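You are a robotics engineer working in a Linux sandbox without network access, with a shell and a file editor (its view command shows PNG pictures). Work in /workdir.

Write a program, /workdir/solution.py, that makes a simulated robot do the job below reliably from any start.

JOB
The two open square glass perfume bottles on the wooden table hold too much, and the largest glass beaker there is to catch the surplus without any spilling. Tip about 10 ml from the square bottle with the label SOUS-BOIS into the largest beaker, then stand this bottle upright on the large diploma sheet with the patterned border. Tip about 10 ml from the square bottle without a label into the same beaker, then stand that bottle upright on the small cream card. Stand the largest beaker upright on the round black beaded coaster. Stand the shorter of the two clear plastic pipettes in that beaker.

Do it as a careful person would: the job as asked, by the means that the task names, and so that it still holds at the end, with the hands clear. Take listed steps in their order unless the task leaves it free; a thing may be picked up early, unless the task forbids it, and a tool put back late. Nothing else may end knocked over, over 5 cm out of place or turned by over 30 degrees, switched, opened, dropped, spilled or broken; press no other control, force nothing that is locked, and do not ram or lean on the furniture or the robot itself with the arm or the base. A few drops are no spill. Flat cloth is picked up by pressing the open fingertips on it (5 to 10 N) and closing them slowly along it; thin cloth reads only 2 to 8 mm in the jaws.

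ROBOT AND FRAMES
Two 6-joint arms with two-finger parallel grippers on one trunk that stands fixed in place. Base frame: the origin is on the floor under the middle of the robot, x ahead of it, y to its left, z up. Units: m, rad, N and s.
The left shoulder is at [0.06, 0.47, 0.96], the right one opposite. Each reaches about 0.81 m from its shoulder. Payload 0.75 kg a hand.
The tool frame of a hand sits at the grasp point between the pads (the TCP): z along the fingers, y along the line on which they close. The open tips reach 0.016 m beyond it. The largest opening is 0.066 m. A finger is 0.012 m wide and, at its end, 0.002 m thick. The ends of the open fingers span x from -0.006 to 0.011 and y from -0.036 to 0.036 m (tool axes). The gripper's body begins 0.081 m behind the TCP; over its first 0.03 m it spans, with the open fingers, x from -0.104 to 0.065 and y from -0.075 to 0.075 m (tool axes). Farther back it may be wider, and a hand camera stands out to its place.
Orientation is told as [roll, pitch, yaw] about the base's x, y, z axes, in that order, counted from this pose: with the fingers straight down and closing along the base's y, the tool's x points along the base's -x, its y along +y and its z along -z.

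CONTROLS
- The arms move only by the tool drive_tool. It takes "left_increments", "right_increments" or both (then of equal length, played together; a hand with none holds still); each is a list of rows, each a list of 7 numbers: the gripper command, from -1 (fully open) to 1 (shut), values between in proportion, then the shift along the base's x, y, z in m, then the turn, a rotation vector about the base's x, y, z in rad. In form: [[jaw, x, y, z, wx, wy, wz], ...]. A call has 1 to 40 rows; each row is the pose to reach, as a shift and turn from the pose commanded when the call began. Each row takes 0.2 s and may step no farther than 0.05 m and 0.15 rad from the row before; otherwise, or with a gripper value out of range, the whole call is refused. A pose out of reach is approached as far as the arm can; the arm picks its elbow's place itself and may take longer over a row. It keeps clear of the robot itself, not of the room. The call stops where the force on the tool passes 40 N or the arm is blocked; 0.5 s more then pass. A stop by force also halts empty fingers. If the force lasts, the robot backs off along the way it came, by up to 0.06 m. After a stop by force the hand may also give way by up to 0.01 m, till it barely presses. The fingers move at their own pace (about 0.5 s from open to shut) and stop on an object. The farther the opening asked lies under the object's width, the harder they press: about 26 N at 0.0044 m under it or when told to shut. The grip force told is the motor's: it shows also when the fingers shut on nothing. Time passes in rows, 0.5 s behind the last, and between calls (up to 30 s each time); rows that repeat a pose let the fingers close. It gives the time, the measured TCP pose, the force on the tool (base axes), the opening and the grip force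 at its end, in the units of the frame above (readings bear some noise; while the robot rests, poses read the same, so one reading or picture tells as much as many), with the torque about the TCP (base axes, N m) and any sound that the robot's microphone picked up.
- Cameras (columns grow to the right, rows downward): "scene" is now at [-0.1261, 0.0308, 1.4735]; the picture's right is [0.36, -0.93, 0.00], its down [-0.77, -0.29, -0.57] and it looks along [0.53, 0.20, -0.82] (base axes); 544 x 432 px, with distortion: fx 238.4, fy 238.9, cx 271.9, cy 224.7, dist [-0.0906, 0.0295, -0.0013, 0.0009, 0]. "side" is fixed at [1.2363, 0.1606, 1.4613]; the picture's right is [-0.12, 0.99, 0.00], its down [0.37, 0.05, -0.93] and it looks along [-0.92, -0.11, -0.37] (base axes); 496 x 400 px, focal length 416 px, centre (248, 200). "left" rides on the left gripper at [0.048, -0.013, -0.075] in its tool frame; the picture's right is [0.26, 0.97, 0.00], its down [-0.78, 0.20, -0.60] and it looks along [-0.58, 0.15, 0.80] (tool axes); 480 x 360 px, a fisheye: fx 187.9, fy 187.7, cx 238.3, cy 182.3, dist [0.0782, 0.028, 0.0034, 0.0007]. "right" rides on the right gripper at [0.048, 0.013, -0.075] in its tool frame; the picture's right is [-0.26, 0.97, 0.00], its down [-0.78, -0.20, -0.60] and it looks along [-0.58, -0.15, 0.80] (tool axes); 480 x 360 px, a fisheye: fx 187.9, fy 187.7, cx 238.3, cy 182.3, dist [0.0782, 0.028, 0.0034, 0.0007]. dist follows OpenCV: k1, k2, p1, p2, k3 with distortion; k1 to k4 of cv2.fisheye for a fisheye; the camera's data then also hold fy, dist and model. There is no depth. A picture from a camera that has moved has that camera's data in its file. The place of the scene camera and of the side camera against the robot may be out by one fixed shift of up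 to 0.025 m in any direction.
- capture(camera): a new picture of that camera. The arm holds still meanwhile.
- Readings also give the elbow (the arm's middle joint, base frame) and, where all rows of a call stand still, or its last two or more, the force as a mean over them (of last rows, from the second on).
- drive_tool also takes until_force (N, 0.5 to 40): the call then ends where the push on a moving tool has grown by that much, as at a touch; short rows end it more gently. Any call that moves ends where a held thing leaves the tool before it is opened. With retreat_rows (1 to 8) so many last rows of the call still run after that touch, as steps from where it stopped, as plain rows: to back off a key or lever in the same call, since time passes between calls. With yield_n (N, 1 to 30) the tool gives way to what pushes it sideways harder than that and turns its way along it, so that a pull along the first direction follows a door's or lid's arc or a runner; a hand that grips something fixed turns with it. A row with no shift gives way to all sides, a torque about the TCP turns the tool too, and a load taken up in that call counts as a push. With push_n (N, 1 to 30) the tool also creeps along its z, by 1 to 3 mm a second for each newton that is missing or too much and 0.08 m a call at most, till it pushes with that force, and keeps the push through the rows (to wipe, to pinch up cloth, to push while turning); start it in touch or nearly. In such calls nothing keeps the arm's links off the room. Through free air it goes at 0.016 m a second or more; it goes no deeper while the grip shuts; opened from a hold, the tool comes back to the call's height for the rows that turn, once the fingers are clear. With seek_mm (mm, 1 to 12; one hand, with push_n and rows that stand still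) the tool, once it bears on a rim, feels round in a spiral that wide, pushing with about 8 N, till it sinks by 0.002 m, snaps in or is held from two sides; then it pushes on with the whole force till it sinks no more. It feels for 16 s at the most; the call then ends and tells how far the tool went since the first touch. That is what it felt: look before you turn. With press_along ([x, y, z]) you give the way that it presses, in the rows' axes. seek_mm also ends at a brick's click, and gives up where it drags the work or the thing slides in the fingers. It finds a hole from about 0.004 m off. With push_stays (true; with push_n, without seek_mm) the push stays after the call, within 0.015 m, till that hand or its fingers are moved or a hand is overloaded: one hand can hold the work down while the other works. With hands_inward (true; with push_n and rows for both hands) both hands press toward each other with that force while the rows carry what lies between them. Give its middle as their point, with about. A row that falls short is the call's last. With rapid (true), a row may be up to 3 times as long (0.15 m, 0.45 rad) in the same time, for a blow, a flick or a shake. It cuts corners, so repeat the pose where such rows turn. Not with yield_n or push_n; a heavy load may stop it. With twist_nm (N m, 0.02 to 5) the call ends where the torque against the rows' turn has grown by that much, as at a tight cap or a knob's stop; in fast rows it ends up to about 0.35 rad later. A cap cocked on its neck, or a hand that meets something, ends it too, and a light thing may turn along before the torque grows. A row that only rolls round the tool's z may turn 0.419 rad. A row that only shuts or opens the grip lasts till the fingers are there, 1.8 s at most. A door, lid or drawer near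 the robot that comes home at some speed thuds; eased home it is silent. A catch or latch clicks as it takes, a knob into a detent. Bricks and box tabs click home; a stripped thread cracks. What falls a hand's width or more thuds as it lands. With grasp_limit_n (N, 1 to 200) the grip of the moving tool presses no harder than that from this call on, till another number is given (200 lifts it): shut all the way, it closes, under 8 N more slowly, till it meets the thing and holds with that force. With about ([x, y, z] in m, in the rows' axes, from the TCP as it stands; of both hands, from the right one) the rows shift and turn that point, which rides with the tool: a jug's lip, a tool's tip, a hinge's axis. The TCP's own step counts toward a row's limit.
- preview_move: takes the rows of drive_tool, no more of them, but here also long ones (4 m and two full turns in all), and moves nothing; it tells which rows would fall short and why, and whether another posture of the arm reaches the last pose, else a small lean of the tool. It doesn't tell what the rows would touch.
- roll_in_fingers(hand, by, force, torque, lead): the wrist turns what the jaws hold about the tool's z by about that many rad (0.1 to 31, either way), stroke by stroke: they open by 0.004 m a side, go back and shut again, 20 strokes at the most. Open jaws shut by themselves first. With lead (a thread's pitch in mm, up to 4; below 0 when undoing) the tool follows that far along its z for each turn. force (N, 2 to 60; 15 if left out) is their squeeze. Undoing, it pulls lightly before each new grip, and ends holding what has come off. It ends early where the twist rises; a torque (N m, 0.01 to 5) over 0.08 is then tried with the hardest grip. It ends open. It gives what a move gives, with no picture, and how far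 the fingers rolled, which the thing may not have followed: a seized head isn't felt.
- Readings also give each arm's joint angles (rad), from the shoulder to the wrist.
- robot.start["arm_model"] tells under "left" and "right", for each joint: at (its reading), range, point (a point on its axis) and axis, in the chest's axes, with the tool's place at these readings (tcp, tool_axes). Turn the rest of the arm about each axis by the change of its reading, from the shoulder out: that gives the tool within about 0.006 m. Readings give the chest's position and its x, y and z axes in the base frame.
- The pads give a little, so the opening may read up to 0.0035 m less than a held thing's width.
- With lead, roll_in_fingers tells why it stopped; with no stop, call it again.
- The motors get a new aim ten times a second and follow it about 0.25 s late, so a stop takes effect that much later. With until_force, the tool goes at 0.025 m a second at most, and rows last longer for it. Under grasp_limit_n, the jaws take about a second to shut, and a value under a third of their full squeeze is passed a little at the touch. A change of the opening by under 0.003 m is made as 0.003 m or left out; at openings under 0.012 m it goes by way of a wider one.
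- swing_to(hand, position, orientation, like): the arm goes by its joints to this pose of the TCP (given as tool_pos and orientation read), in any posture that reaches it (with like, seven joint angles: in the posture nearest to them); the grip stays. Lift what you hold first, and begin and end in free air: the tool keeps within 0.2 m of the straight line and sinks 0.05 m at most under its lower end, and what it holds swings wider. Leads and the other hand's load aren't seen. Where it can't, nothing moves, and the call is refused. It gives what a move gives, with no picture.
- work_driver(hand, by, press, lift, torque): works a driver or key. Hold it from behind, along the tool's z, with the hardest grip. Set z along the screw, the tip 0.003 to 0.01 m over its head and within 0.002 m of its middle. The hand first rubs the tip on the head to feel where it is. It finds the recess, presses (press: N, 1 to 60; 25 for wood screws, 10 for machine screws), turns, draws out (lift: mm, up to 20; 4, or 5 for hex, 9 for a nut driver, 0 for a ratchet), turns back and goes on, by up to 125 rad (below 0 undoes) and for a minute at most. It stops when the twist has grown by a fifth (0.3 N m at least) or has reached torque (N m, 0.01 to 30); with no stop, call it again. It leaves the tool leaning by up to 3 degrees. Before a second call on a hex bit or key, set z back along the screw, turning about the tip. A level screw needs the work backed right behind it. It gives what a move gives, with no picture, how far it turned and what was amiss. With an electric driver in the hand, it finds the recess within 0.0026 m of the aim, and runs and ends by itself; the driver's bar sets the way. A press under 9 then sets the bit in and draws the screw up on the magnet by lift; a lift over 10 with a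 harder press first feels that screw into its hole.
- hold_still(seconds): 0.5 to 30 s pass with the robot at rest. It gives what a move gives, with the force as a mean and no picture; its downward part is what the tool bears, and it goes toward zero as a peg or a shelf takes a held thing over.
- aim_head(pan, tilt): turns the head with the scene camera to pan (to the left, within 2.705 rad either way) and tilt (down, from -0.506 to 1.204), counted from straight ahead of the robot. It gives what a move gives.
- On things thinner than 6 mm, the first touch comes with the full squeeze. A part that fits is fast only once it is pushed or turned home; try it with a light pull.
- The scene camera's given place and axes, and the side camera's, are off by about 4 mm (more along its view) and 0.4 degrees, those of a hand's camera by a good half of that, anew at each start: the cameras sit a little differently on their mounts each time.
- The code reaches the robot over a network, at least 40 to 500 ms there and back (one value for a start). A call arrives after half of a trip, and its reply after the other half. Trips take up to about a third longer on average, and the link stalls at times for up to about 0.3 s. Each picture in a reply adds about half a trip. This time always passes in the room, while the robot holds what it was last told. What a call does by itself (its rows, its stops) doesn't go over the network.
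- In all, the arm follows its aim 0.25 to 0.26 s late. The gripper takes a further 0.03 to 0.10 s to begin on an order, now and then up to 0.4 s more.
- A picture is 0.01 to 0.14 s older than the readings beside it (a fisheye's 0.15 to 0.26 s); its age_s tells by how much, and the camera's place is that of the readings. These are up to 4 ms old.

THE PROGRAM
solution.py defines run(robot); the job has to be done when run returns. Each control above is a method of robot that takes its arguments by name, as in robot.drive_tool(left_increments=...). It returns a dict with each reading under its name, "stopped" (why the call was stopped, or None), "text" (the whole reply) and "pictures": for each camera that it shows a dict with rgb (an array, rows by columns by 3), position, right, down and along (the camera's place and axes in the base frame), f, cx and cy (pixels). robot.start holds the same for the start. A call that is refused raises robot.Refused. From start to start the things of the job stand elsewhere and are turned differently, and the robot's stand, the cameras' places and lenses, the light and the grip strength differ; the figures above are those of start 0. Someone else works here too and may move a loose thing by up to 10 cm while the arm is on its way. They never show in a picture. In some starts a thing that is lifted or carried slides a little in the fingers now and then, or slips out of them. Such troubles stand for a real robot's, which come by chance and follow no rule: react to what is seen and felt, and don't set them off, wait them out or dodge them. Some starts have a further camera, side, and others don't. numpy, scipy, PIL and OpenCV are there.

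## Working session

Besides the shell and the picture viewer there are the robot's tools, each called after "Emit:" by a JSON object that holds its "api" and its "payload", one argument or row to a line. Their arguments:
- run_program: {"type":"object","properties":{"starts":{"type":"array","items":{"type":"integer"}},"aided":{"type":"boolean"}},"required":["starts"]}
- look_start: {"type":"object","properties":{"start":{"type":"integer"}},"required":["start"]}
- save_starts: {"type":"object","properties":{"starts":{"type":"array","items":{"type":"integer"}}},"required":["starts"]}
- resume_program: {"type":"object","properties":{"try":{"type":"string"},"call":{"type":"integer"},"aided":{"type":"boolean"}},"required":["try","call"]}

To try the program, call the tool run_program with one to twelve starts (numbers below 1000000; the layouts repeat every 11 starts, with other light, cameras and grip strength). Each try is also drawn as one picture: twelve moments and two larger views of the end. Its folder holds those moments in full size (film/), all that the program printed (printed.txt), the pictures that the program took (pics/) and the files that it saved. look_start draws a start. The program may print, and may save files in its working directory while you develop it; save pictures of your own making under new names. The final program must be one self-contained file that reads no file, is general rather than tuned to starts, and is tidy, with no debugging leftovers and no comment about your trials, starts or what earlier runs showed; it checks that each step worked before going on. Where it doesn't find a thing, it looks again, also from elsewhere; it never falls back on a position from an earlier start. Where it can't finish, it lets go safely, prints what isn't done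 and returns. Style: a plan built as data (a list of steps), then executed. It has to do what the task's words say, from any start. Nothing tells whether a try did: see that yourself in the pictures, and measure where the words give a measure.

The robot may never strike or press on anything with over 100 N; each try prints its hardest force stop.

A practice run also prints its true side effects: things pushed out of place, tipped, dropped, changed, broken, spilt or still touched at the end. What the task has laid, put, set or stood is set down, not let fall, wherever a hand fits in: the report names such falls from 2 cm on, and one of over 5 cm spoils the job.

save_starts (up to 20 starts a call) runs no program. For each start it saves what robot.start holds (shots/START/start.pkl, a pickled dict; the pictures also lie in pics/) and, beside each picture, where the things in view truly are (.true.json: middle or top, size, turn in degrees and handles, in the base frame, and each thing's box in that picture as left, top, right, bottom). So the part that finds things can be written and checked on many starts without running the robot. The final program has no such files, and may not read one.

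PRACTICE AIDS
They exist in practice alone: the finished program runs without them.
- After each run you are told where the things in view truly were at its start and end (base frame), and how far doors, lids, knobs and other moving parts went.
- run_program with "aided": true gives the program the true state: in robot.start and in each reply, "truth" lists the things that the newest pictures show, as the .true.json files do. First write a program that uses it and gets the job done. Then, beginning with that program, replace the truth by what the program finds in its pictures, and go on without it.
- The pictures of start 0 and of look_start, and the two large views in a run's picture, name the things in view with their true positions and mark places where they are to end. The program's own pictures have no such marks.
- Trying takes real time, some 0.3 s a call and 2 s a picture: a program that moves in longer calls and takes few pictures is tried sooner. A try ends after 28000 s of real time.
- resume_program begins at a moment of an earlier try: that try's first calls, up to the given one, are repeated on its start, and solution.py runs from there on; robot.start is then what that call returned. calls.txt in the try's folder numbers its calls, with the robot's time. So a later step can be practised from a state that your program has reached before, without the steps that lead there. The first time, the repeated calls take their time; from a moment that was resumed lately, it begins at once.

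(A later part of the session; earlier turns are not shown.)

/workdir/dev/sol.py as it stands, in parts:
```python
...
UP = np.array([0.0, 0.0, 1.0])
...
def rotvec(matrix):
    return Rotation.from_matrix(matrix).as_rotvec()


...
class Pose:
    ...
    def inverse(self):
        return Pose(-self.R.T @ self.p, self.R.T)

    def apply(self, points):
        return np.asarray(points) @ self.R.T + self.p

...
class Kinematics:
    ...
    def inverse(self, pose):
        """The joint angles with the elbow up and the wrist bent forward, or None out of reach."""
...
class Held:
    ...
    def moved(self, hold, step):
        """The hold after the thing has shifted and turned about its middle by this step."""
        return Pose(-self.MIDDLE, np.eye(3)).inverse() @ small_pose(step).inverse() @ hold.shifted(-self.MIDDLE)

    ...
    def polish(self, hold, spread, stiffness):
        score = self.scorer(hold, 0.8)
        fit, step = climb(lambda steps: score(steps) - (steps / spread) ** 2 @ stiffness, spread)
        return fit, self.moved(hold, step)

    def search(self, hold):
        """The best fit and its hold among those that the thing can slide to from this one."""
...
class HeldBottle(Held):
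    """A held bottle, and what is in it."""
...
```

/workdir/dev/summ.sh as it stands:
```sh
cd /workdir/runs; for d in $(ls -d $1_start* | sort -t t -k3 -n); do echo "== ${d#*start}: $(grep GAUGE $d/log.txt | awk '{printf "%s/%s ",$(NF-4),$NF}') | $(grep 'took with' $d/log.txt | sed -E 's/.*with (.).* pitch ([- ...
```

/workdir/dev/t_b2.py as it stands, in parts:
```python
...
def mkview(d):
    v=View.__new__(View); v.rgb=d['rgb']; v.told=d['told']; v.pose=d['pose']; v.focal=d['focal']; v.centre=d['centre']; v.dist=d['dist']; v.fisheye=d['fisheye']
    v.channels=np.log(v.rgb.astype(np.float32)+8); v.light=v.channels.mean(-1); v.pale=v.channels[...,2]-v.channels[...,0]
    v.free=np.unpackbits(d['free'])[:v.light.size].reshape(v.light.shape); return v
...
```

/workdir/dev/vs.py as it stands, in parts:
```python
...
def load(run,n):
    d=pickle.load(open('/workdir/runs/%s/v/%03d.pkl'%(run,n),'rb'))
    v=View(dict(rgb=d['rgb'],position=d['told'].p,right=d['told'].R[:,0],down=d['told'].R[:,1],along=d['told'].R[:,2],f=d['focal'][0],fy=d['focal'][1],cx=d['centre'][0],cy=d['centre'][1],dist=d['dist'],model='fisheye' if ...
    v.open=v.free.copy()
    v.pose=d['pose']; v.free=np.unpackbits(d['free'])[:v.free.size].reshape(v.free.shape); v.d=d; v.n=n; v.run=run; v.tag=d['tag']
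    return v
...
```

Emit:
{"api": "run_program", "payload": {
  "starts": [64,66,67,68,69,71,72,74,75,76,86,87],
  "aided": true
}}

```text
start 64: the program ran to its end; ended at 554 s after 199 calls; force stops 0; side effects: none; picture: runs/019_start64/film.png
truly, at the start (base frame, m): Sous-Bois perfume bottle middle [0.302, 0.212, 0.975], turned 162.0 degrees; large glass beaker middle [0.377, 0.0, 0.988], turned -90.0 degrees; diploma card middle [0.357, 0.412, 0.94], turned -178.0 degrees; unlabelled perfume bottle middle [0.389, 0.248, 0.975], turned 102.0 degrees; scent test card middle [0.47, 0.11, 0.94], turned -90.0 degrees; beaded black coaster middle [0.35, 0.1, 0.951], turned -90.0 degrees; short plastic pipette middle [0.392, -0.049, 0.945], turned -90.0 degrees; perfume bottle cap middle [0.3, 0.55, 0.952], turned -90.0 degrees; long plastic pipette middle [0.475, 0.496, 0.947], turned -177.0 degrees; small glass funnel middle [0.556, 0.367, 0.985], turned -90.0 degrees; long glass funnel middle [0.625, 0.363, 1.045], turned -90.0 degrees
truly, at the end (base frame, m): Sous-Bois perfume bottle middle [0.358, 0.41, 0.976], turned 151.0 degrees; large glass beaker middle [0.35, 0.1, 0.995], turned -95.0 degrees; diploma card middle [0.357, 0.411, 0.94], turned -178.0 degrees; unlabelled perfume bottle middle [0.471, 0.102, 0.976], turned 104.0 degrees; scent test card middle [0.47, 0.11, 0.94], turned -90.0 degrees; beaded black coaster middle [0.35, 0.1, 0.951], turned -90.0 degrees; short plastic pipette middle [0.35, 0.087, 1.017], turned -150.0 degrees; perfume bottle cap middle [0.3, 0.55, 0.952], turned -90.0 degrees; long plastic pipette middle [0.475, 0.496, 0.947], turned -177.0 degrees; small glass funnel middle [0.556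, 0.367, 0.985], turned -90.0 degrees; long glass funnel middle [0.625, 0.363, 1.045], turned -90.0 degrees

start 66: the program ran to its end; ended at 535 s after 195 calls; force stops 0; side effects: none; picture: runs/019_start66/film.png
truly, at the start (base frame, m): Sous-Bois perfume bottle middle [0.328, 0.284, 0.975], turned -48.0 degrees; large glass beaker middle [0.427, 0.05, 0.988], turned -90.0 degrees; diploma card middle [0.407, 0.462, 0.94], turned -178.0 degrees; unlabelled perfume bottle middle [0.416, 0.338, 0.975], turned 0.0 degrees; scent test card middle [0.52, 0.16, 0.94], turned -90.0 degrees; beaded black coaster middle [0.394, 0.17, 0.951], turned -176.0 degrees; short plastic pipette middle [0.442, 0.001, 0.945], turned -90.0 degrees; perfume bottle cap middle [0.35, 0.6, 0.952], turned -90.0 degrees; long plastic pipette middle [0.525, 0.546, 0.947], turned -177.0 degrees; small glass funnel middle [0.606, 0.417, 0.985], turned -90.0 degrees; long glass funnel middle [0.675, 0.413, 1.045], turned -90.0 degrees
truly, at the end (base frame, m): Sous-Bois perfume bottle middle [0.407, 0.462, 0.976], turned 137.0 degrees; large glass beaker middle [0.394, 0.167, 0.995], turned -92.0 degrees; diploma card middle [0.407, 0.461, 0.94], turned -178.0 degrees; unlabelled perfume bottle middle [0.52, 0.156, 0.976], turned -76.0 degrees; scent test card middle [0.52, 0.16, 0.94], turned -90.0 degrees; beaded black coaster middle [0.394, 0.17, 0.951], turned -176.0 degrees; short plastic pipette middle [0.384, 0.16, 1.017], turned 84.0 degrees; perfume bottle cap middle [0.35, 0.6, 0.952], turned -90.0 degrees; long plastic pipette middle [0.525, 0.546, 0.947], turned -177.0 degrees; small glass funnel middle [0.606, 0.417, 0.985], turned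 -90.0 degrees; long glass funnel middle [0.675, 0.413, 1.045], turned -90.0 degrees

start 67: the program ran to its end; ended at 574 s after 238 calls; force stops 0; side effects: none; picture: runs/019_start67/film.png
truly, at the start (base frame, m): Sous-Bois perfume bottle middle [0.289, 0.018, 0.975], turned -41.0 degrees; large glass beaker middle [0.377, -0.2, 0.988], turned -90.0 degrees; diploma card middle [0.357, 0.212, 0.94], turned -178.0 degrees; unlabelled perfume bottle middle [0.354, 0.098, 0.975], turned 157.0 degrees; scent test card middle [0.47, -0.09, 0.94], turned -90.0 degrees; beaded black coaster middle [0.35, -0.1, 0.951], turned -90.0 degrees; short plastic pipette middle [0.392, -0.249, 0.945], turned -90.0 degrees; perfume bottle cap middle [0.3, 0.35, 0.952], turned -90.0 degrees; long plastic pipette middle [0.475, 0.296, 0.947], turned -177.0 degrees; small glass funnel middle [0.556, 0.167, 0.985], turned -90.0 degrees
truly, at the end (base frame, m): Sous-Bois perfume bottle middle [0.355, 0.211, 0.976], turned -178.0 degrees; large glass beaker middle [0.35, -0.1, 0.995], turned -91.0 degrees; diploma card middle [0.357, 0.211, 0.94], turned -178.0 degrees; unlabelled perfume bottle middle [0.47, -0.089, 0.976], turned 75.0 degrees; scent test card middle [0.47, -0.09, 0.94], turned -90.0 degrees; beaded black coaster middle [0.35, -0.1, 0.951], turned -90.0 degrees; short plastic pipette middle [0.361, -0.093, 1.017], turned 149.0 degrees; perfume bottle cap middle [0.3, 0.35, 0.952], turned -90.0 degrees; long plastic pipette middle [0.475, 0.296, 0.947], turned -177.0 degrees

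start 68: the program ran to its end; ended at 632 s after 233 calls; force stops 0; side effects: none; picture: runs/019_start68/film.png
truly, at the start (base frame, m): Sous-Bois perfume bottle middle [0.365, -0.097, 0.975], turned 96.0 degrees; large glass beaker middle [0.477, -0.35, 0.988], turned -90.0 degrees; diploma card middle [0.457, 0.062, 0.94], turned -178.0 degrees; unlabelled perfume bottle middle [0.465, -0.135, 0.975], turned -114.0 degrees; scent test card middle [0.57, -0.24, 0.94], turned -90.0 degrees; beaded black coaster middle [0.45, -0.25, 0.951], turned -90.0 degrees; short plastic pipette middle [0.492, -0.399, 0.945], turned -90.0 degrees; perfume bottle cap middle [0.4, 0.2, 0.952], turned -90.0 degrees; long plastic pipette middle [0.575, 0.146, 0.947], turned -177.0 degrees
truly, at the end (base frame, m): Sous-Bois perfume bottle middle [0.46, 0.045, 0.976], turned 62.0 degrees; large glass beaker middle [0.449, -0.249, 0.995], turned -100.0 degrees; diploma card middle [0.457, 0.062, 0.94], turned -178.0 degrees; unlabelled perfume bottle middle [0.57, -0.242, 0.976], turned 151.0 degrees; scent test card middle [0.57, -0.24, 0.94], turned -90.0 degrees; beaded black coaster middle [0.45, -0.25, 0.951], turned -90.0 degrees; short plastic pipette middle [0.46, -0.254, 1.018], turned 83.0 degrees; perfume bottle cap middle [0.4, 0.2, 0.952], turned -90.0 degrees; long plastic pipette middle [0.575, 0.146, 0.947], turned -177.0 degrees

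start 69: the program ran to its end; ended at 501 s after 188 calls; force stops 0; side effects: none; picture: runs/019_start69/film.png
truly, at the start (base frame, m): Sous-Bois perfume bottle middle [0.339, 0.031, 0.975], turned -178.0 degrees; large glass beaker middle [0.377, -0.2, 0.988], turned -90.0 degrees; diploma card middle [0.357, 0.212, 0.94], turned -178.0 degrees; unlabelled perfume bottle middle [0.45, 0.062, 0.975], turned 12.0 degrees; scent test card middle [0.47, -0.09, 0.94], turned -90.0 degrees; beaded black coaster middle [0.341, -0.069, 0.951], turned -85.0 degrees; short plastic pipette middle [0.392, -0.249, 0.945], turned -90.0 degrees; perfume bottle cap middle [0.3, 0.35, 0.952], turned -90.0 degrees; long plastic pipette middle [0.475, 0.296, 0.947], turned -177.0 degrees; small glass funnel middle [0.556, 0.167, 0.985], turned -90.0 degrees
truly, at the end (base frame, m): Sous-Bois perfume bottle middle [0.311, 0.197, 0.976], turned -119.0 degrees; large glass beaker middle [0.344, -0.068, 0.995], turned -94.0 degrees; diploma card middle [0.356, 0.211, 0.94], turned -178.0 degrees; unlabelled perfume bottle middle [0.473, -0.09, 0.976], turned -30.0 degrees; scent test card middle [0.47, -0.09, 0.94], turned -90.0 degrees; beaded black coaster middle [0.341, -0.069, 0.951], turned -85.0 degrees; short plastic pipette middle [0.355, -0.063, 1.018], turned 79.0 degrees; perfume bottle cap middle [0.3, 0.35, 0.952], turned -90.0 degrees; long plastic pipette middle [0.475, 0.296, 0.947], turned -177.0 degrees; small glass funnel middle [0.556, 0.167, 0.985], turned -90.0 degrees

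start 71: the program ran to its end; ended at 559 s after 205 calls; force stops 0; side effects: none; picture: runs/019_start71/film.png
truly, at the start (base frame, m): Sous-Bois perfume bottle middle [0.375, 0.266, 0.975], turned -108.0 degrees; large glass beaker middle [0.358, -0.072, 0.988], turned 3.0 degrees; diploma card middle [0.407, 0.462, 0.94], turned -178.0 degrees; unlabelled perfume bottle middle [0.421, 0.344, 0.975], turned -73.0 degrees; scent test card middle [0.52, 0.16, 0.94], turned -90.0 degrees; beaded black coaster middle [0.4, 0.15, 0.951], turned -90.0 degrees; short plastic pipette middle [0.442, 0.001, 0.945], turned -90.0 degrees; perfume bottle cap middle [0.35, 0.6, 0.952], turned -90.0 degrees; long plastic pipette middle [0.525, 0.546, 0.947], turned -177.0 degrees; small glass funnel middle [0.606, 0.417, 0.985], turned -90.0 degrees; long glass funnel middle [0.675, 0.413, 1.045], turned -90.0 degrees
truly, at the end (base frame, m): Sous-Bois perfume bottle middle [0.406, 0.462, 0.976], turned 76.0 degrees; large glass beaker middle [0.402, 0.149, 0.995], turned 4.0 degrees; diploma card middle [0.407, 0.462, 0.94], turned -178.0 degrees; unlabelled perfume bottle middle [0.518, 0.158, 0.976], turned 104.0 degrees; scent test card middle [0.52, 0.16, 0.94], turned -90.0 degrees; beaded black coaster middle [0.4, 0.15, 0.951], turned -90.0 degrees; short plastic pipette middle [0.404, 0.161, 1.018], turned 4.0 degrees; perfume bottle cap middle [0.35, 0.6, 0.952], turned -90.0 degrees; long plastic pipette middle [0.525, 0.546, 0.947], turned -177.0 degrees; small glass funnel middle [0.606, 0.417, 0.985], turned -90.0 degrees; long glass funnel middle [0.675, 0.413, 1.045], turned -90.0 degrees

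start 72: the program ran to its end; ended at 577 s after 218 calls; force stops 0; side effects: none; picture: runs/019_start72/film.png
truly, at the start (base frame, m): Sous-Bois perfume bottle middle [0.388, -0.036, 0.975], turned -103.0 degrees; large glass beaker middle [0.427, -0.25, 0.988], turned -90.0 degrees; diploma card middle [0.407, 0.162, 0.94], turned -178.0 degrees; unlabelled perfume bottle middle [0.383, 0.047, 0.975], turned -6.0 degrees; scent test card middle [0.52, -0.14, 0.94], turned -90.0 degrees; beaded black coaster middle [0.4, -0.15, 0.951], turned -90.0 degrees; short plastic pipette middle [0.442, -0.299, 0.945], turned -90.0 degrees; perfume bottle cap middle [0.35, 0.3, 0.952], turned -90.0 degrees; long plastic pipette middle [0.525, 0.246, 0.947], turned -177.0 degrees
truly, at the end (base frame, m): Sous-Bois perfume bottle middle [0.405, 0.16, 0.976], turned 77.0 degrees; large glass beaker middle [0.401, -0.15, 0.995], turned -92.0 degrees; diploma card middle [0.407, 0.161, 0.94], turned -178.0 degrees; unlabelled perfume bottle middle [0.521, -0.143, 0.976], turned -30.0 degrees; scent test card middle [0.52, -0.14, 0.94], turned -90.0 degrees; beaded black coaster middle [0.4, -0.15, 0.951], turned -90.0 degrees; short plastic pipette middle [0.413, -0.148, 1.018], turned 125.0 degrees; perfume bottle cap middle [0.35, 0.3, 0.952], turned -90.0 degrees; long plastic pipette middle [0.525, 0.246, 0.947], turned -177.0 degrees

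start 74: the program ran to its end; ended at 584 s after 198 calls; force stops 0; side effects: none; picture: runs/019_start74/film.png
truly, at the start (base frame, m): Sous-Bois perfume bottle middle [0.283, 0.249, 0.975], turned 30.0 degrees; large glass beaker middle [0.377, 0.0, 0.988], turned -90.0 degrees; diploma card middle [0.357, 0.412, 0.94], turned -178.0 degrees; unlabelled perfume bottle middle [0.364, 0.257, 0.975], turned 98.0 degrees; scent test card middle [0.47, 0.11, 0.94], turned -90.0 degrees; beaded black coaster middle [0.35, 0.1, 0.951], turned -90.0 degrees; short plastic pipette middle [0.392, -0.049, 0.945], turned -90.0 degrees; perfume bottle cap middle [0.3, 0.55, 0.952], turned -90.0 degrees; long plastic pipette middle [0.475, 0.496, 0.947], turned -177.0 degrees; small glass funnel middle [0.556, 0.367, 0.985], turned -90.0 degrees; long glass funnel middle [0.625, 0.363, 1.045], turned -90.0 degrees
truly, at the end (base frame, m): Sous-Bois perfume bottle middle [0.357, 0.412, 0.976], turned -149.0 degrees; large glass beaker middle [0.351, 0.1, 0.995], turned -84.0 degrees; diploma card middle [0.357, 0.411, 0.94], turned -178.0 degrees; unlabelled perfume bottle middle [0.47, 0.107, 0.976], turned 104.0 degrees; scent test card middle [0.47, 0.11, 0.94], turned -90.0 degrees; beaded black coaster middle [0.35, 0.1, 0.951], turned -90.0 degrees; short plastic pipette middle [0.352, 0.087, 1.018], turned -138.0 degrees; perfume bottle cap middle [0.3, 0.55, 0.952], turned -90.0 degrees; long plastic pipette middle [0.475, 0.496, 0.947], turned -177.0 degrees; small glass funnel middle [0.556, 0.367, 0.985], turned -90.0 degrees; long glass funnel middle [0.625, 0.363, 1.045], turned -90.0 degrees

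start 75: the program ran to its end; ended at 592 s after 242 calls; force stops 0; side effects: none; picture: runs/019_start75/film.png
truly, at the start (base frame, m): Sous-Bois perfume bottle middle [0.302, 0.212, 0.975], turned 162.0 degrees; large glass beaker middle [0.377, 0.0, 0.988], turned -90.0 degrees; diploma card middle [0.357, 0.412, 0.94], turned -178.0 degrees; unlabelled perfume bottle middle [0.389, 0.248, 0.975], turned 102.0 degrees; scent test card middle [0.47, 0.11, 0.94], turned -90.0 degrees; beaded black coaster middle [0.35, 0.1, 0.951], turned -90.0 degrees; short plastic pipette middle [0.392, -0.049, 0.945], turned -90.0 degrees; perfume bottle cap middle [0.3, 0.55, 0.952], turned -90.0 degrees; long plastic pipette middle [0.475, 0.496, 0.947], turned -177.0 degrees; small glass funnel middle [0.556, 0.367, 0.985], turned -90.0 degrees; long glass funnel middle [0.625, 0.363, 1.045], turned -90.0 degrees
truly, at the end (base frame, m): Sous-Bois perfume bottle middle [0.359, 0.411, 0.976], turned 166.0 degrees; large glass beaker middle [0.351, 0.099, 0.995], turned -103.0 degrees; diploma card middle [0.357, 0.411, 0.94], turned -178.0 degrees; unlabelled perfume bottle middle [0.47, 0.109, 0.976], turned -90.0 degrees; scent test card middle [0.47, 0.11, 0.94], turned -90.0 degrees; beaded black coaster middle [0.35, 0.1, 0.951], turned -90.0 degrees; short plastic pipette middle [0.355, 0.088, 1.017], turned -166.0 degrees; perfume bottle cap middle [0.3, 0.55, 0.952], turned -90.0 degrees; long plastic pipette middle [0.475, 0.496, 0.947], turned -177.0 degrees; small glass funnel middle [0.556, 0.367, 0.985], turned -90.0 degrees; long glass funnel middle [0.625, 0.363, 1.045], turned -90.0 degrees

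start 76: the program ran to its end; ended at 543 s after 209 calls; force stops 0; side effects: none; picture: runs/019_start76/film.png
truly, at the start (base frame, m): Sous-Bois perfume bottle middle [0.284, 0.259, 0.975], turned -80.0 degrees; large glass beaker middle [0.377, 0.0, 0.988], turned -90.0 degrees; diploma card middle [0.357, 0.412, 0.94], turned -178.0 degrees; unlabelled perfume bottle middle [0.366, 0.218, 0.975], turned 75.0 degrees; scent test card middle [0.47, 0.11, 0.94], turned -90.0 degrees; beaded black coaster middle [0.35, 0.1, 0.951], turned -90.0 degrees; short plastic pipette middle [0.392, -0.049, 0.945], turned -90.0 degrees; perfume bottle cap middle [0.3, 0.55, 0.952], turned -90.0 degrees; long plastic pipette middle [0.475, 0.496, 0.947], turned -177.0 degrees; small glass funnel middle [0.556, 0.367, 0.985], turned -90.0 degrees; long glass funnel middle [0.625, 0.363, 1.045], turned -90.0 degrees
truly, at the end (base frame, m): Sous-Bois perfume bottle middle [0.356, 0.413, 0.976], turned 91.0 degrees; large glass beaker middle [0.35, 0.098, 0.995], turned -96.0 degrees; diploma card middle [0.357, 0.411, 0.94], turned -178.0 degrees; unlabelled perfume bottle middle [0.471, 0.108, 0.976], turned -60.0 degrees; scent test card middle [0.47, 0.11, 0.94], turned -90.0 degrees; beaded black coaster middle [0.35, 0.1, 0.951], turned -90.0 degrees; short plastic pipette middle [0.357, 0.086, 1.018], turned -152.0 degrees; perfume bottle cap middle [0.3, 0.55, 0.952], turned -90.0 degrees; long plastic pipette middle [0.475, 0.496, 0.947], turned -177.0 degrees; small glass funnel middle [0.556, 0.367, 0.985], turned -90.0 degrees; long glass funnel middle [0.625, 0.363, 1.045], turned -90.0 degrees

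start 86: the program ran to its end; ended at 697 s after 284 calls; force stops 0; side effects: none; picture: runs/019_start86/film.png
truly, at the start (base frame, m): Sous-Bois perfume bottle middle [0.302, 0.212, 0.975], turned 162.0 degrees; large glass beaker middle [0.377, 0.0, 0.988], turned -90.0 degrees; diploma card middle [0.357, 0.412, 0.94], turned -178.0 degrees; unlabelled perfume bottle middle [0.389, 0.248, 0.975], turned 102.0 degrees; scent test card middle [0.47, 0.11, 0.94], turned -90.0 degrees; beaded black coaster middle [0.35, 0.1, 0.951], turned -90.0 degrees; short plastic pipette middle [0.392, -0.049, 0.945], turned -90.0 degrees; perfume bottle cap middle [0.3, 0.55, 0.952], turned -90.0 degrees; long plastic pipette middle [0.475, 0.496, 0.947], turned -177.0 degrees; small glass funnel middle [0.556, 0.367, 0.985], turned -90.0 degrees; long glass funnel middle [0.625, 0.363, 1.045], turned -90.0 degrees
truly, at the end (base frame, m): Sous-Bois perfume bottle middle [0.365, 0.411, 0.976], turned -179.0 degrees; large glass beaker middle [0.351, 0.1, 0.995], turned -82.0 degrees; diploma card middle [0.357, 0.412, 0.94], turned -178.0 degrees; unlabelled perfume bottle middle [0.47, 0.106, 0.976], turned 119.0 degrees; scent test card middle [0.47, 0.11, 0.94], turned -90.0 degrees; beaded black coaster middle [0.35, 0.1, 0.951], turned -90.0 degrees; short plastic pipette middle [0.353, 0.088, 1.018], turned -138.0 degrees; perfume bottle cap middle [0.3, 0.55, 0.952], turned -90.0 degrees; long plastic pipette middle [0.475, 0.496, 0.947], turned -177.0 degrees; small glass funnel middle [0.556, 0.367, 0.985], turned -90.0 degrees; long glass funnel middle [0.625, 0.363, 1.045], turned -90.0 degrees

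start 87: the program ran to its end; ended at 738 s after 301 calls; force stops 0; side effects: none; picture: runs/019_start87/film.png
truly, at the start (base frame, m): Sous-Bois perfume bottle middle [0.284, 0.259, 0.975], turned -80.0 degrees; large glass beaker middle [0.377, 0.0, 0.988], turned -90.0 degrees; diploma card middle [0.357, 0.412, 0.94], turned -178.0 degrees; unlabelled perfume bottle middle [0.366, 0.218, 0.975], turned 75.0 degrees; scent test card middle [0.47, 0.11, 0.94], turned -90.0 degrees; beaded black coaster middle [0.35, 0.1, 0.951], turned -90.0 degrees; short plastic pipette middle [0.392, -0.049, 0.945], turned -90.0 degrees; perfume bottle cap middle [0.3, 0.55, 0.952], turned -90.0 degrees; long plastic pipette middle [0.475, 0.496, 0.947], turned -177.0 degrees; small glass funnel middle [0.556, 0.367, 0.985], turned -90.0 degrees; long glass funnel middle [0.625, 0.363, 1.045], turned -90.0 degrees
truly, at the end (base frame, m): Sous-Bois perfume bottle middle [0.357, 0.41, 0.976], turned -30.0 degrees; large glass beaker middle [0.351, 0.097, 0.995], turned -91.0 degrees; diploma card middle [0.357, 0.412, 0.94], turned -178.0 degrees; unlabelled perfume bottle middle [0.469, 0.106, 0.976], turned -60.0 degrees; scent test card middle [0.47, 0.11, 0.94], turned -90.0 degrees; beaded black coaster middle [0.351, 0.099, 0.951], turned -90.0 degrees; short plastic pipette middle [0.351, 0.084, 1.017], turned -153.0 degrees; perfume bottle cap middle [0.3, 0.55, 0.952], turned -90.0 degrees; long plastic pipette middle [0.475, 0.496, 0.947], turned -177.0 degrees; small glass funnel middle [0.556, 0.367, 0.985], turned -90.0 degrees; long glass funnel middle [0.625, 0.363, 1.045], turned -90.0 degrees
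```

```bash
cd /workdir; bash dev/summ.sh 019; cd runs; for d in 019_start*; do echo "$d: $(grep -E 'beaker hold|stance' $d/log.txt | cut -c18-100 | sed -E 's/ +/ /g' | tr '\n' ';')"; done; cat 019_start*/force.txt | sort -k4 -n | tail -5
```

```text
== 64: 31.8/0.0 20.1/11.7 36.1/0.0 26.8/9.4  | l60 l60 l60 r55 
   slid/fit 0.38 moved -2.2 turn
Setback: the plain bottle isn't where it was.
== 66: 32.0/0.0 23.5/8.5 38.4/0.0 28.5/9.9  | l60 l60 l60 l55 
   slid/fit 0.56 4.1 -1.4 5.5
   slid/fit 0.47 moved 9.9 turn
Setback: the beaker isn't where it was.
== 67: 32.6/0.0 23.0/9.6 35.4/0.0 24.6/10.8  | r45 l45 l60 r65 r90 r65 
   slid/fit 0.59 0.6 -10.7 -3.5
   slid/fit 0.33 moved -0.9 turn
Setback: the labelled bottle isn't where it was.
== 68: 31.9/0.0 19.2/12.7 36.6/0.0 36.1/0.6 25.2/11.4  | r60 r45 r45 r90 r65 
   slid/fit 0.51 5. 1.7 0.3
   slid/fit 0.52 3.8 -29.7 -0.1
   slid/fit 0.34 moved -1.2 turn
Setback: the plain bottle has slid too far in the fingers.
== 69: 31.9/0.0 23.1/8.9 37.6/0.0 26.8/10.8  | r35 r40 r80 r75 
   slid/fit 0.63 4. -1.9 -2.
   slid/fit 0.38 moved -3.4 turn
== 71: 32.2/0.0 24.3/7.9 23.3/8.9 40.9/0.0 31.5/9.4  | l70 l70 l60 l55 
   slid/fit 0.56 0.3 -4.6 1.7
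== 72: 31.7/0.0 22.4/9.3 32.7/0.0 22.6/10.1  | r45 l35 r40 r90 r65 
   slid/fit 0.54 -3.3 3.5 -0.3
   slid/fit 0.31 moved -4.4 turn
== 74: 32.2/0.0 23.2/9.0 36.0/0.0 26.7/9.4  | l60 l60 l60 r54 
   slid/fit 0.41 moved 0.4 turn
== 75: 31.2/0.0 21.3/9.9 31.5/0.0 24.2/7.3 20.2/11.3  | l70 l70 l70 l60 r55 
   slid/fit 0.59 -0. -4.1 1.8
[ 220 537 2662] find beaker
== 76: 32.0/0.0 22.6/9.4 41.2/0.0 31.2/10.0  | l60 l60 l60 r55 
[ 186 487 1692] find beaker
== 86: 32.8/0.0 31.6/1.1 22.2/10.6 41.7/0.0 38.8/2.9 31.5/10.2  | l60 l60 l60 l60 l60 r55 
   slid/fit 0.63 5.3 -33.2 1.3
   slid/fit 0.61 2.2 -27.4 0.5
Setback: the labelled bottle has slid too far in the fingers.
Setback: the labelled bottle isn't where it was.
Setback: the plain bottle has slid too far in the fingers.
== 87: 31.9/0.0 32.1/-0.2 23.5/8.4 18.8/13.1 42.2/0.0 34.1/8.1 33.8/8.5 32.8/9.5  | l60 l65 l65 l60 r55 
   slid/fit 0.48 1.2 -4.2 2.2
[ 60 198 696] find beaker
Setback: the beaker isn't where it was.
[ 271 671 3378] find beaker
Setback: the beaker isn't where it was.
019_start64:  beaker hold fit 0.38 foot moved [ 1.9 -2.2 0.6] turn [-2.7 -0.3 1.1]; stance tilt 0.9 views 4 true (0, array([ 4., -3., -3.]));
019_start66:  beaker hold fit 0.47 foot moved [ 7.3 9.9 -11.5] turn [ 5.7 -6.8 -0.7]; stance tilt 1.5 views 4 true (0, array([ 2., -6., -4.]));
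019_start67:  beaker hold fit 0.33 foot moved [ 4.9 -0.9 -1.8] turn [-1.1 -0.1 1. ]; stance tilt 0.5 views 4 true (0, array([-1., -0., -3.]));
019_start68:  beaker hold fit 0.34 foot moved [ 2.4 -1.2 1.6] turn [ 1.1 -0.4 -0.2]; stance tilt 0.3 views 4 true (0, array([-2., -3., -3.]));
019_start69:  beaker hold fit 0.38 foot moved [ 1.6 -3.4 0.9] turn [-1. -0.3 0.6]; stance tilt 0.7 views 4 true (0, array([ 4., 1., -4.]));
019_start71:  beaker hold fit 0.45 foot moved [ 1.1 1.1 -0.3] turn [-1.3 -1.1 0.8]; stance tilt 0.8 views 4 true (0, array([ 2., 1., -3.]));
019_start72:  beaker hold fit 0.31 foot moved [ 0.1 -4.4 2.3] turn [-1.4 -0.2 1.4]; stance tilt 1.1 views 4 true (0, array([ 9., 2., -4.]));
019_start74:  beaker hold fit 0.41 foot moved [ 1.8 0.4 -0.7] turn [-0.7 -2. 1. ]; stance tilt 1.3 views 4 true (0, array([ 3., 3., -3.]));
019_start75:  beaker hold fit 0.47 foot moved [-3.8 -2. 1.3] turn [ 1.7 -1. 2.2]; stance tilt 1.1 views 4 true (0, array([ 5., -3., -4.]));
019_start76:  beaker hold fit 0.43 foot moved [-3.3 0.7 1.5] turn [ 1. -0.4 0.6]; stance tilt 1.0 views 4 true (0, array([-4., -2., -3.]));
019_start86:  beaker hold fit 0.42 foot moved [0.2 1.6 1.7] turn [ 0.8 -2. 0.3]; stance tilt 1.4 views 4 true (0, array([ 3., -4., -6.]));
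019_start87:  beaker hold fit 0.54 foot moved [-0.3 1.5 2.9] turn [ 1.1 -3.5 0.8]; stance tilt 1.3 views 4 true (0, array([-2., -1., -2.]));
133 left 0.495 33.8 0
66 left 0.495 34.3 0
51 left 0.488 34.5 0
54 left 0.484 34.5 0
121 left 0.457 34.6 0
```

```bash
cd /workdir/runs; for s in 87 68 75 71; do echo "== $s"; grep -E "GAUGE|hold fit|reached|  tip|station|Setback|look.*held.*tilt (6|5)[0-9]" 019_start$s/log.txt | grep -v beaker\ hold | sed -E 's/^\[[^]]*\] +//; s/look [0-9]+ (left|right) \[[^]]*\] //; s/yaw.*//' | awk '/^held err/{n++; if(n%3) next} {print}' | cut -c1-120 | head -34; done
```

```text
== 87
station az 105 [-0.086  0.049  0.01 ] ease 0.63 backdrop 0.035
hold fit 0.51 change [ 0.9  0.9  1.6 -0.2  0.1  0.5] ml [32.1 31.8 31.8]
GAUGE 31.9 labelled bottle poured 0.0
tip 1.803
held err [-4.  0. -1.] tilt 55.6 true 55 
Setback: the beaker isn't where it was.
station az 150 [-0.026  0.096  0.01 ] ease 0.23 backdrop 0.035
held err [-6.  1.  0.] tilt 55.8 true 56 
hold fit 0.44 change [0.3 0.7 1.5 0.  0.1 0.4] ml [32.2 32.3 31.8]
GAUGE 32.1 labelled bottle poured -0.2
tip 1.803
reached 100.1
held err [-4.  1. -0.] tilt 54.4 true 54 
hold fit 0.48 change [-0.1  0.1  0.   0.1  0.1 -0. ] ml [23.3 23.7 23.6]
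GAUGE 23.5 labelled bottle poured 8.4
tip 1.825
reached 101.0
held err [-6.  1. -3.] tilt 54.8 true 59 
hold fit 0.53 change [ 2.5  0.1 -0.   0.   4.   0.3] ml [19.  18.8 18.8]
GAUGE 18.8 labelled bottle poured 13.1
station az 150 [-0.026  0.096  0.01 ] ease 0.25 backdrop 0.035
held err [-3. -1. -4.] tilt 55.1 true 56 
hold fit 0.48 change [ 1.2  0.8 -4.2  0.2  2.2 -0.2] ml [42.4 42.2 33.9]
station az 150 [-0.07   0.098  0.01 ] ease 0.10 backdrop 0.035
held err [-5.  1. -0.] tilt 54.7 true 54 
hold fit 0.51 change [-0.  -0.   0.2  0.   0.2  0. ] ml [42.1  8.3  3.9]
GAUGE 42.2 plain bottle poured 0.0
tip 1.600
reached 90.0
held err [-4.  1. -1.] tilt 55.0 true 54 
hold fit 0.50 change [ 0.   0.  -0.1 -0.   0.   0.1] ml [34.1 34.4 33.9]
GAUGE 34.1 plain bottle poured 8.1
tip 1.626
reached 91.2
== 68
station az 105 [-0.086  0.049  0.01 ] ease 0.97 backdrop 0.035
held err [-5. -1. -3.] tilt 60.8 true 61 
hold fit 0.51 change [ 5.  -0.5  1.7  0.4  0.3 -0.1] ml [31.8 31.9 32.1]
GAUGE 31.9 labelled bottle poured 0.0
tip 1.803
reached 103.0
held err [-5. -4. -2.] tilt 60.7 true 64 
hold fit 0.47 change [ 2.4 -0.2  0.4 -0.1  4.5 -0.6] ml [18.8 19.4 19.6]
GAUGE 19.2 labelled bottle poured 12.7
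station az 135 [-0.099  0.     0.01 ] ease 0.97 backdrop 0.035
held err [ 12. -22. -17.] tilt 61.1 true 60 
hold fit 0.52 change [  3.8  -0.6 -29.7   0.5  -0.1  -0.1] ml [37.2 36.5 36.2]
GAUGE 36.6 plain bottle poured 0.0
tip 1.710
Setback: the plain bottle has slid too far in the fingers.
station az 105 [-0.086  0.049  0.01 ] ease 0.97 backdrop 0.035
held err [-4. -4.  1.] tilt 61.0 true 61 
hold fit 0.51 change [ 0.2 -0.6  1.8  0.2 -0.2  0. ] ml [35.9 36.4 36. ]
GAUGE 36.1 plain bottle poured 0.6
tip 1.710
reached 97.6
held err [-4. -6. -0.] tilt 61.0 true 61 
hold fit 0.55 change [-0.   0.   0.1 -0.  -0.2  0.1] ml [25.3 25.1 25.1]
GAUGE 25.2 plain bottle poured 11.4
== 75
station az 105 [-0.086  0.049  0.01 ] ease 0.07 backdrop 0.035
held err [ 4. -1.  1.] tilt 61.1 true 61 
hold fit 0.53 change [-0.8  0.3  0.9  0.4  0.2 -0.1] ml [31.9 31.3 30.4]
GAUGE 31.2 labelled bottle poured 0.0
tip 1.817
reached 101.2
held err [ 4. -2. -3.] tilt 61.0 true 63 
hold fit 0.44 change [ 1.3 -0.1 -0.5  0.3  0.4 -0.1] ml [22.4 20.5 20.2]
station az 105 [-0.077  0.093  0.01 ] ease 0.11 backdrop 0.035
held err [ 5. -1. -2.] tilt 60.9 true 63 
hold fit 0.53 change [ 1.2  0.3 -0.8 -0.2  3.3  0.6] ml [22.  21.8 21.3]
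GAUGE 21.3 labelled bottle poured 9.9
station az 105 [-0.086  0.049  0.01 ] ease 0.18 backdrop 0.035
held err [ 5. -5. -2.] tilt 61.2 true 61 
hold fit 0.59 change [-0.   0.4 -4.1  0.2  1.8 -0.3] ml [32.6 31.4 30.4]
GAUGE 31.5 plain bottle poured 0.0
tip 1.811
reached 100.5
held err [ 4. -1. -0.] tilt 61.2 true 59 
hold fit 0.57 change [-0.  -0.   0.1 -0.  -0.   0.1] ml [24.9 24.4 23.4]
GAUGE 24.2 plain bottle poured 7.3
tip 1.849
reached 103.1
held err [ 4.  0. -4.] tilt 61.1 true 60 
hold fit 0.52 change [ 3.1 -0.1  0.2  0.2  0.1  0. ] ml [20.5 20.5 19.7]
GAUGE 20.2 plain bottle poured 11.3
== 71
station az 90 [0.   0.13 0.01] ease 0.17 backdrop 0.035
held err [ 1. -3. -1.] tilt 61.1 true 61 
hold fit 0.56 change [ 0.3  0.9 -4.6 -0.2  1.7  0.6] ml [33.  32.  31.5]
GAUGE 32.2 labelled bottle poured 0.0
tip 1.797
reached 100.3
held err [3. 2. 1.] tilt 60.9 true 59 
hold fit 0.53 change [-0.1 -0.1  0.   0.1  0.  -0.1] ml [25.  24.3 23.6]
GAUGE 24.3 labelled bottle poured 7.9
tip 1.826
reached 102.1
held err [ 2.  2. -0.] tilt 60.7 true 59 
hold fit 0.54 change [ 0.2  0.  -0.2  0.1 -0.   0.1] ml [23.9 23.3 22.6]
GAUGE 23.3 labelled bottle poured 8.9
station az 90 [0.   0.13 0.01] ease 0.12 backdrop 0.035
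held err [2. 0. 0.] tilt 61.0 true 61 
hold fit 0.51 change [-0.3  0.8 -0.5  0.1 -0.   0.2] ml [40.8 40.1 16.1]
station az 150 [-0.026  0.096  0.01 ] ease 0.05 backdrop 0.035
held err [3. 2. 0.] tilt 61.2 true 61 
hold fit 0.51 change [ 0.3  0.1  0.  -0.1  0.2  0.3] ml [41.3 41.1 41. ]
GAUGE 40.9 plain bottle poured 0.0
tip 1.628
reached 91.2
held err [2. 2. 1.] tilt 60.8 true 61 
hold fit 0.49 change [ 0.1  0.1 -0.1  0.   0.2  0.4] ml [32.  31.5 30.9]
GAUGE 31.5 plain bottle poured 9.4
```

```bash
cd /workdir/dev; for f in t_k1.py t_k2.py t_k3.py t_k4.py; do echo "--- $f"; head -c 700 $f; echo; done; cat > t_h11.py <<'E'
import sol,pickle,glob,sys,re,numpy as np
from sol import *
from t_b2 import mkview
np.set_printoptions(precision=1,suppress=True,linewidth=200)
rng=np.random.default_rng(0); A=[];B=[]
for r in sorted(glob.glob('/workdir/runs/019_start*')):
    ds=[pickle.load(open(f,'rb')) for f in sorted(glob.glob(r+'/v/*.pkl'))]
    prev=None
    for d in ds:
        if d.get('load') and 'bottle' in d['load'] and d['tag']=='inspect':
            v=mkview(d); b=HeldBottle([v],d['lens']); out=[]
            for step in (np.zeros(6),np.r_[-0.0025,0,0,0,-0.07,0]):
                h0=b.moved(d['hold'],step); near=b.polish(h0,b.NEAR,np.full(6,0.004)); far=b.search(near[1]); m=h0@far[1].inverse(); c=0.035*UP
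                out.append('near %.2f far %.2f'%(near[0],far[0])+str(np.r_[(m.apply(c)-c)[::2]*1000,np.degrees(rotvec(m.R))[1]]))
            print(r[18:],*out)
E
OMP_NUM_THREADS=1 python t_h11.py
```

```text
--- t_k1.py
from kinsim import *
for seed in range(int(sys.argv[1]),int(sys.argv[2])):
    for s in range(11):
        try:
            o=simulate(s,seed*100+s,slides=0.3*(seed%2),move=True); print(seed,end=' '); report(s,o)
        except Exception: print(seed,s,'EXC',traceback.format_exc(),flush=True)

--- t_k2.py
from kinsim import *
ims=[]
for seed,s in (0,1),(1,1),(6,2),(6,5),(8,10):
    o=simulate(s,seed*100+s,slides=0.3*(seed%2),move=True); report(s,o); ims.append(label(cv2.resize(np.ascontiguousarray(draw(o)),None,fx=1,fy=1),'%d %d'%(seed,s)))
    T=o['T']; print([(t.name,np.round(t.pose.p[:2],3),deg(t.pose)) for t in T.things.values()]); 
    for h in T.hands: print(h.side,h.pose.p,h.joints,T.space(h).margin(h.joints),h.load and h.load.name)
save('k2',grid(ims,3))

--- t_k3.py
from kinsim import *
for seed,s in (6,2),(6,5):
    o=simulate(s,seed*100+s,slides=0.3*(seed%2),move=True); report(s,o)

--- t_k4.py
from kinsim import *
route=Space.route; seen=[]
def r2(sp,a,b,c):
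    r=route(sp,a,b,c)
    if r is None and c==0 and len(seen)<3:
        seen.append(1); P=sp.arm.forward
        print('start',P(a).p,a,'m',sp.margin(a),'slant',sp.slant(P(a)),file=sys.stderr); print('goal',P(b).p,b,'m',sp.margin(b),'comf',sp.arm.comfort(b),file=sys.stderr)
        for q in sp.stopovers(b,a)[:8]: print('   ',P(q).p,'m %.3f'%sp.margin(q),[round(sp.margin(x),3) for x in np.linspace(q,b,6)],file=sys.stderr)
        print(''.join(traceback.format_stack()[-5:-2]),file=sys.stderr)
    return r
Space.route=r2
o=simulate(2,602,move=True)

start64 near 0.52 far 0.53[-0.1  0.1 -0.3] near 0.40 far 0.52[ 2.4 -0.   3.6]
start64 near 0.20 far 0.44[ 6.6 -8.7  4.4] near 0.20 far 0.46[ 8.6 -9.4  8.6]
start66 near 0.59 far 0.60[ 0.2 -0.3  0.4] near 0.40 far 0.60[ 2.7 -0.4  4.4]
start66 near 0.17 far 0.46[ 1.6 -5.7  0.3] near 0.20 far 0.45[ 4.  -6.4  5. ]
start67 near 0.31 far 0.45[ 1.8 -2.4 -4.3] near 0.34 far 0.46[ 4.5 -3.1  0.1]
start67 near 0.54 far 0.55[-1.5 -0.4 -0.5] near 0.43 far 0.55[ 1.1 -0.4  3.6]
start67 near 0.45 far 0.48[ 0.2 -0.2  1.2] near 0.30 far 0.47[ 2.6 -0.4  5. ]
start68 near 0.44 far 0.46[ 0.6 -0.2  0.7] near 0.36 far 0.46[ 3.  -0.4  4.5]
start68 near 0.51 far 0.54[ 0.7 -0.9 -3.2] near 0.50 far 0.54[ 3.1 -1.2  0.8]
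start68 near 0.61 far 0.63[-0.2  0.1 -1.1] near 0.49 far 0.63[ 2.3 -0.   2.8]
start69 near 0.28 far 0.57[ 3.7 -3.8 -2.7] near 0.30 far 0.57[ 5.9 -4.2  1.3]
start69 near 0.28 far 0.53[ 0.7 -3.5 -2.2] near 0.39 far 0.53[ 3.  -3.8  1.7]
start71 near 0.50 far 0.52[ 0.1 -0.2 -0.9] near 0.39 far 0.52[ 2.7 -0.6  3.5]
start71 near 0.49 far 0.50[-0.2  0.   0.6] near 0.35 far 0.50[ 2.3 -0.2  4.7]
start72 near 0.48 far 0.49[ 0.1 -0.5  0.3] near 0.43 far 0.50[ 2.4 -0.3  3.8]
start72 near 0.56 far 0.63[ 1.1 -1.8  1.9] near 0.51 far 0.62[ 3.5 -2.   5.9]
start72 near 0.55 far 0.55[-0.3 -0.  -0.7] near 0.49 far 0.59[ 2.4 -0.4  4. ]
start74 near 0.50 far 0.52[-0.3 -0.  -0.4] near 0.35 far 0.50[ 2.2 -0.2  3.5]
start74 near 0.43 far 0.47[-1.   1.2 -1.4] near 0.36 far 0.46[1.5 1.1 2.7]
start75 near 0.48 far 0.50[-0.2  0.2 -0.7] near 0.39 far 0.49[2.2 0.2 3.4]
start75 near 0.27 far 0.63[-0.1 -6.9  0.8] near 0.35 far 0.63[ 2.  -7.   4.8]
start75 near 0.51 far 0.52[ 0.4 -0.6  0.5] near 0.32 far 0.52[ 2.8 -0.8  4.5]
start76 near 0.55 far 0.55[ 0.1 -0.   0. ] near 0.41 far 0.55[ 2.3 -0.   3.8]
start76 near 0.52 far 0.52[-0.2  0.1 -0.1] near 0.39 far 0.53[ 2.4 -0.2  4.2]
start86 near 0.59 far 0.59[ 0.1  0.1 -0.2] near 0.51 far 0.59[ 2.5 -0.1  3.9]
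start86 near 0.22 far 0.40[ 4.9 -6.7  4.9] near 0.22 far 0.38[ 7.  -7.1  8.8]
start86 near 0.59 far 0.60[ 0.2 -0.2  0.3] near 0.43 far 0.60[2.1 0.4 3.7]
start86 near 0.46 far 0.48[-0.3  0.4  0.7] near 0.35 far 0.47[2.2 0.2 4.8]
start87 near 0.54 far 0.55[ 0.4 -0.2  0.5] near 0.37 far 0.56[ 2.8 -0.4  4.5]
start87 near 0.53 far 0.53[ 0.5 -0.6  0.2] near 0.36 far 0.53[ 3.  -0.8  4.2]
start87 near 0.46 far 0.46[-0.2 -0.3 -0.2] near 0.35 far 0.47[ 2.3 -0.4  3.8]
```

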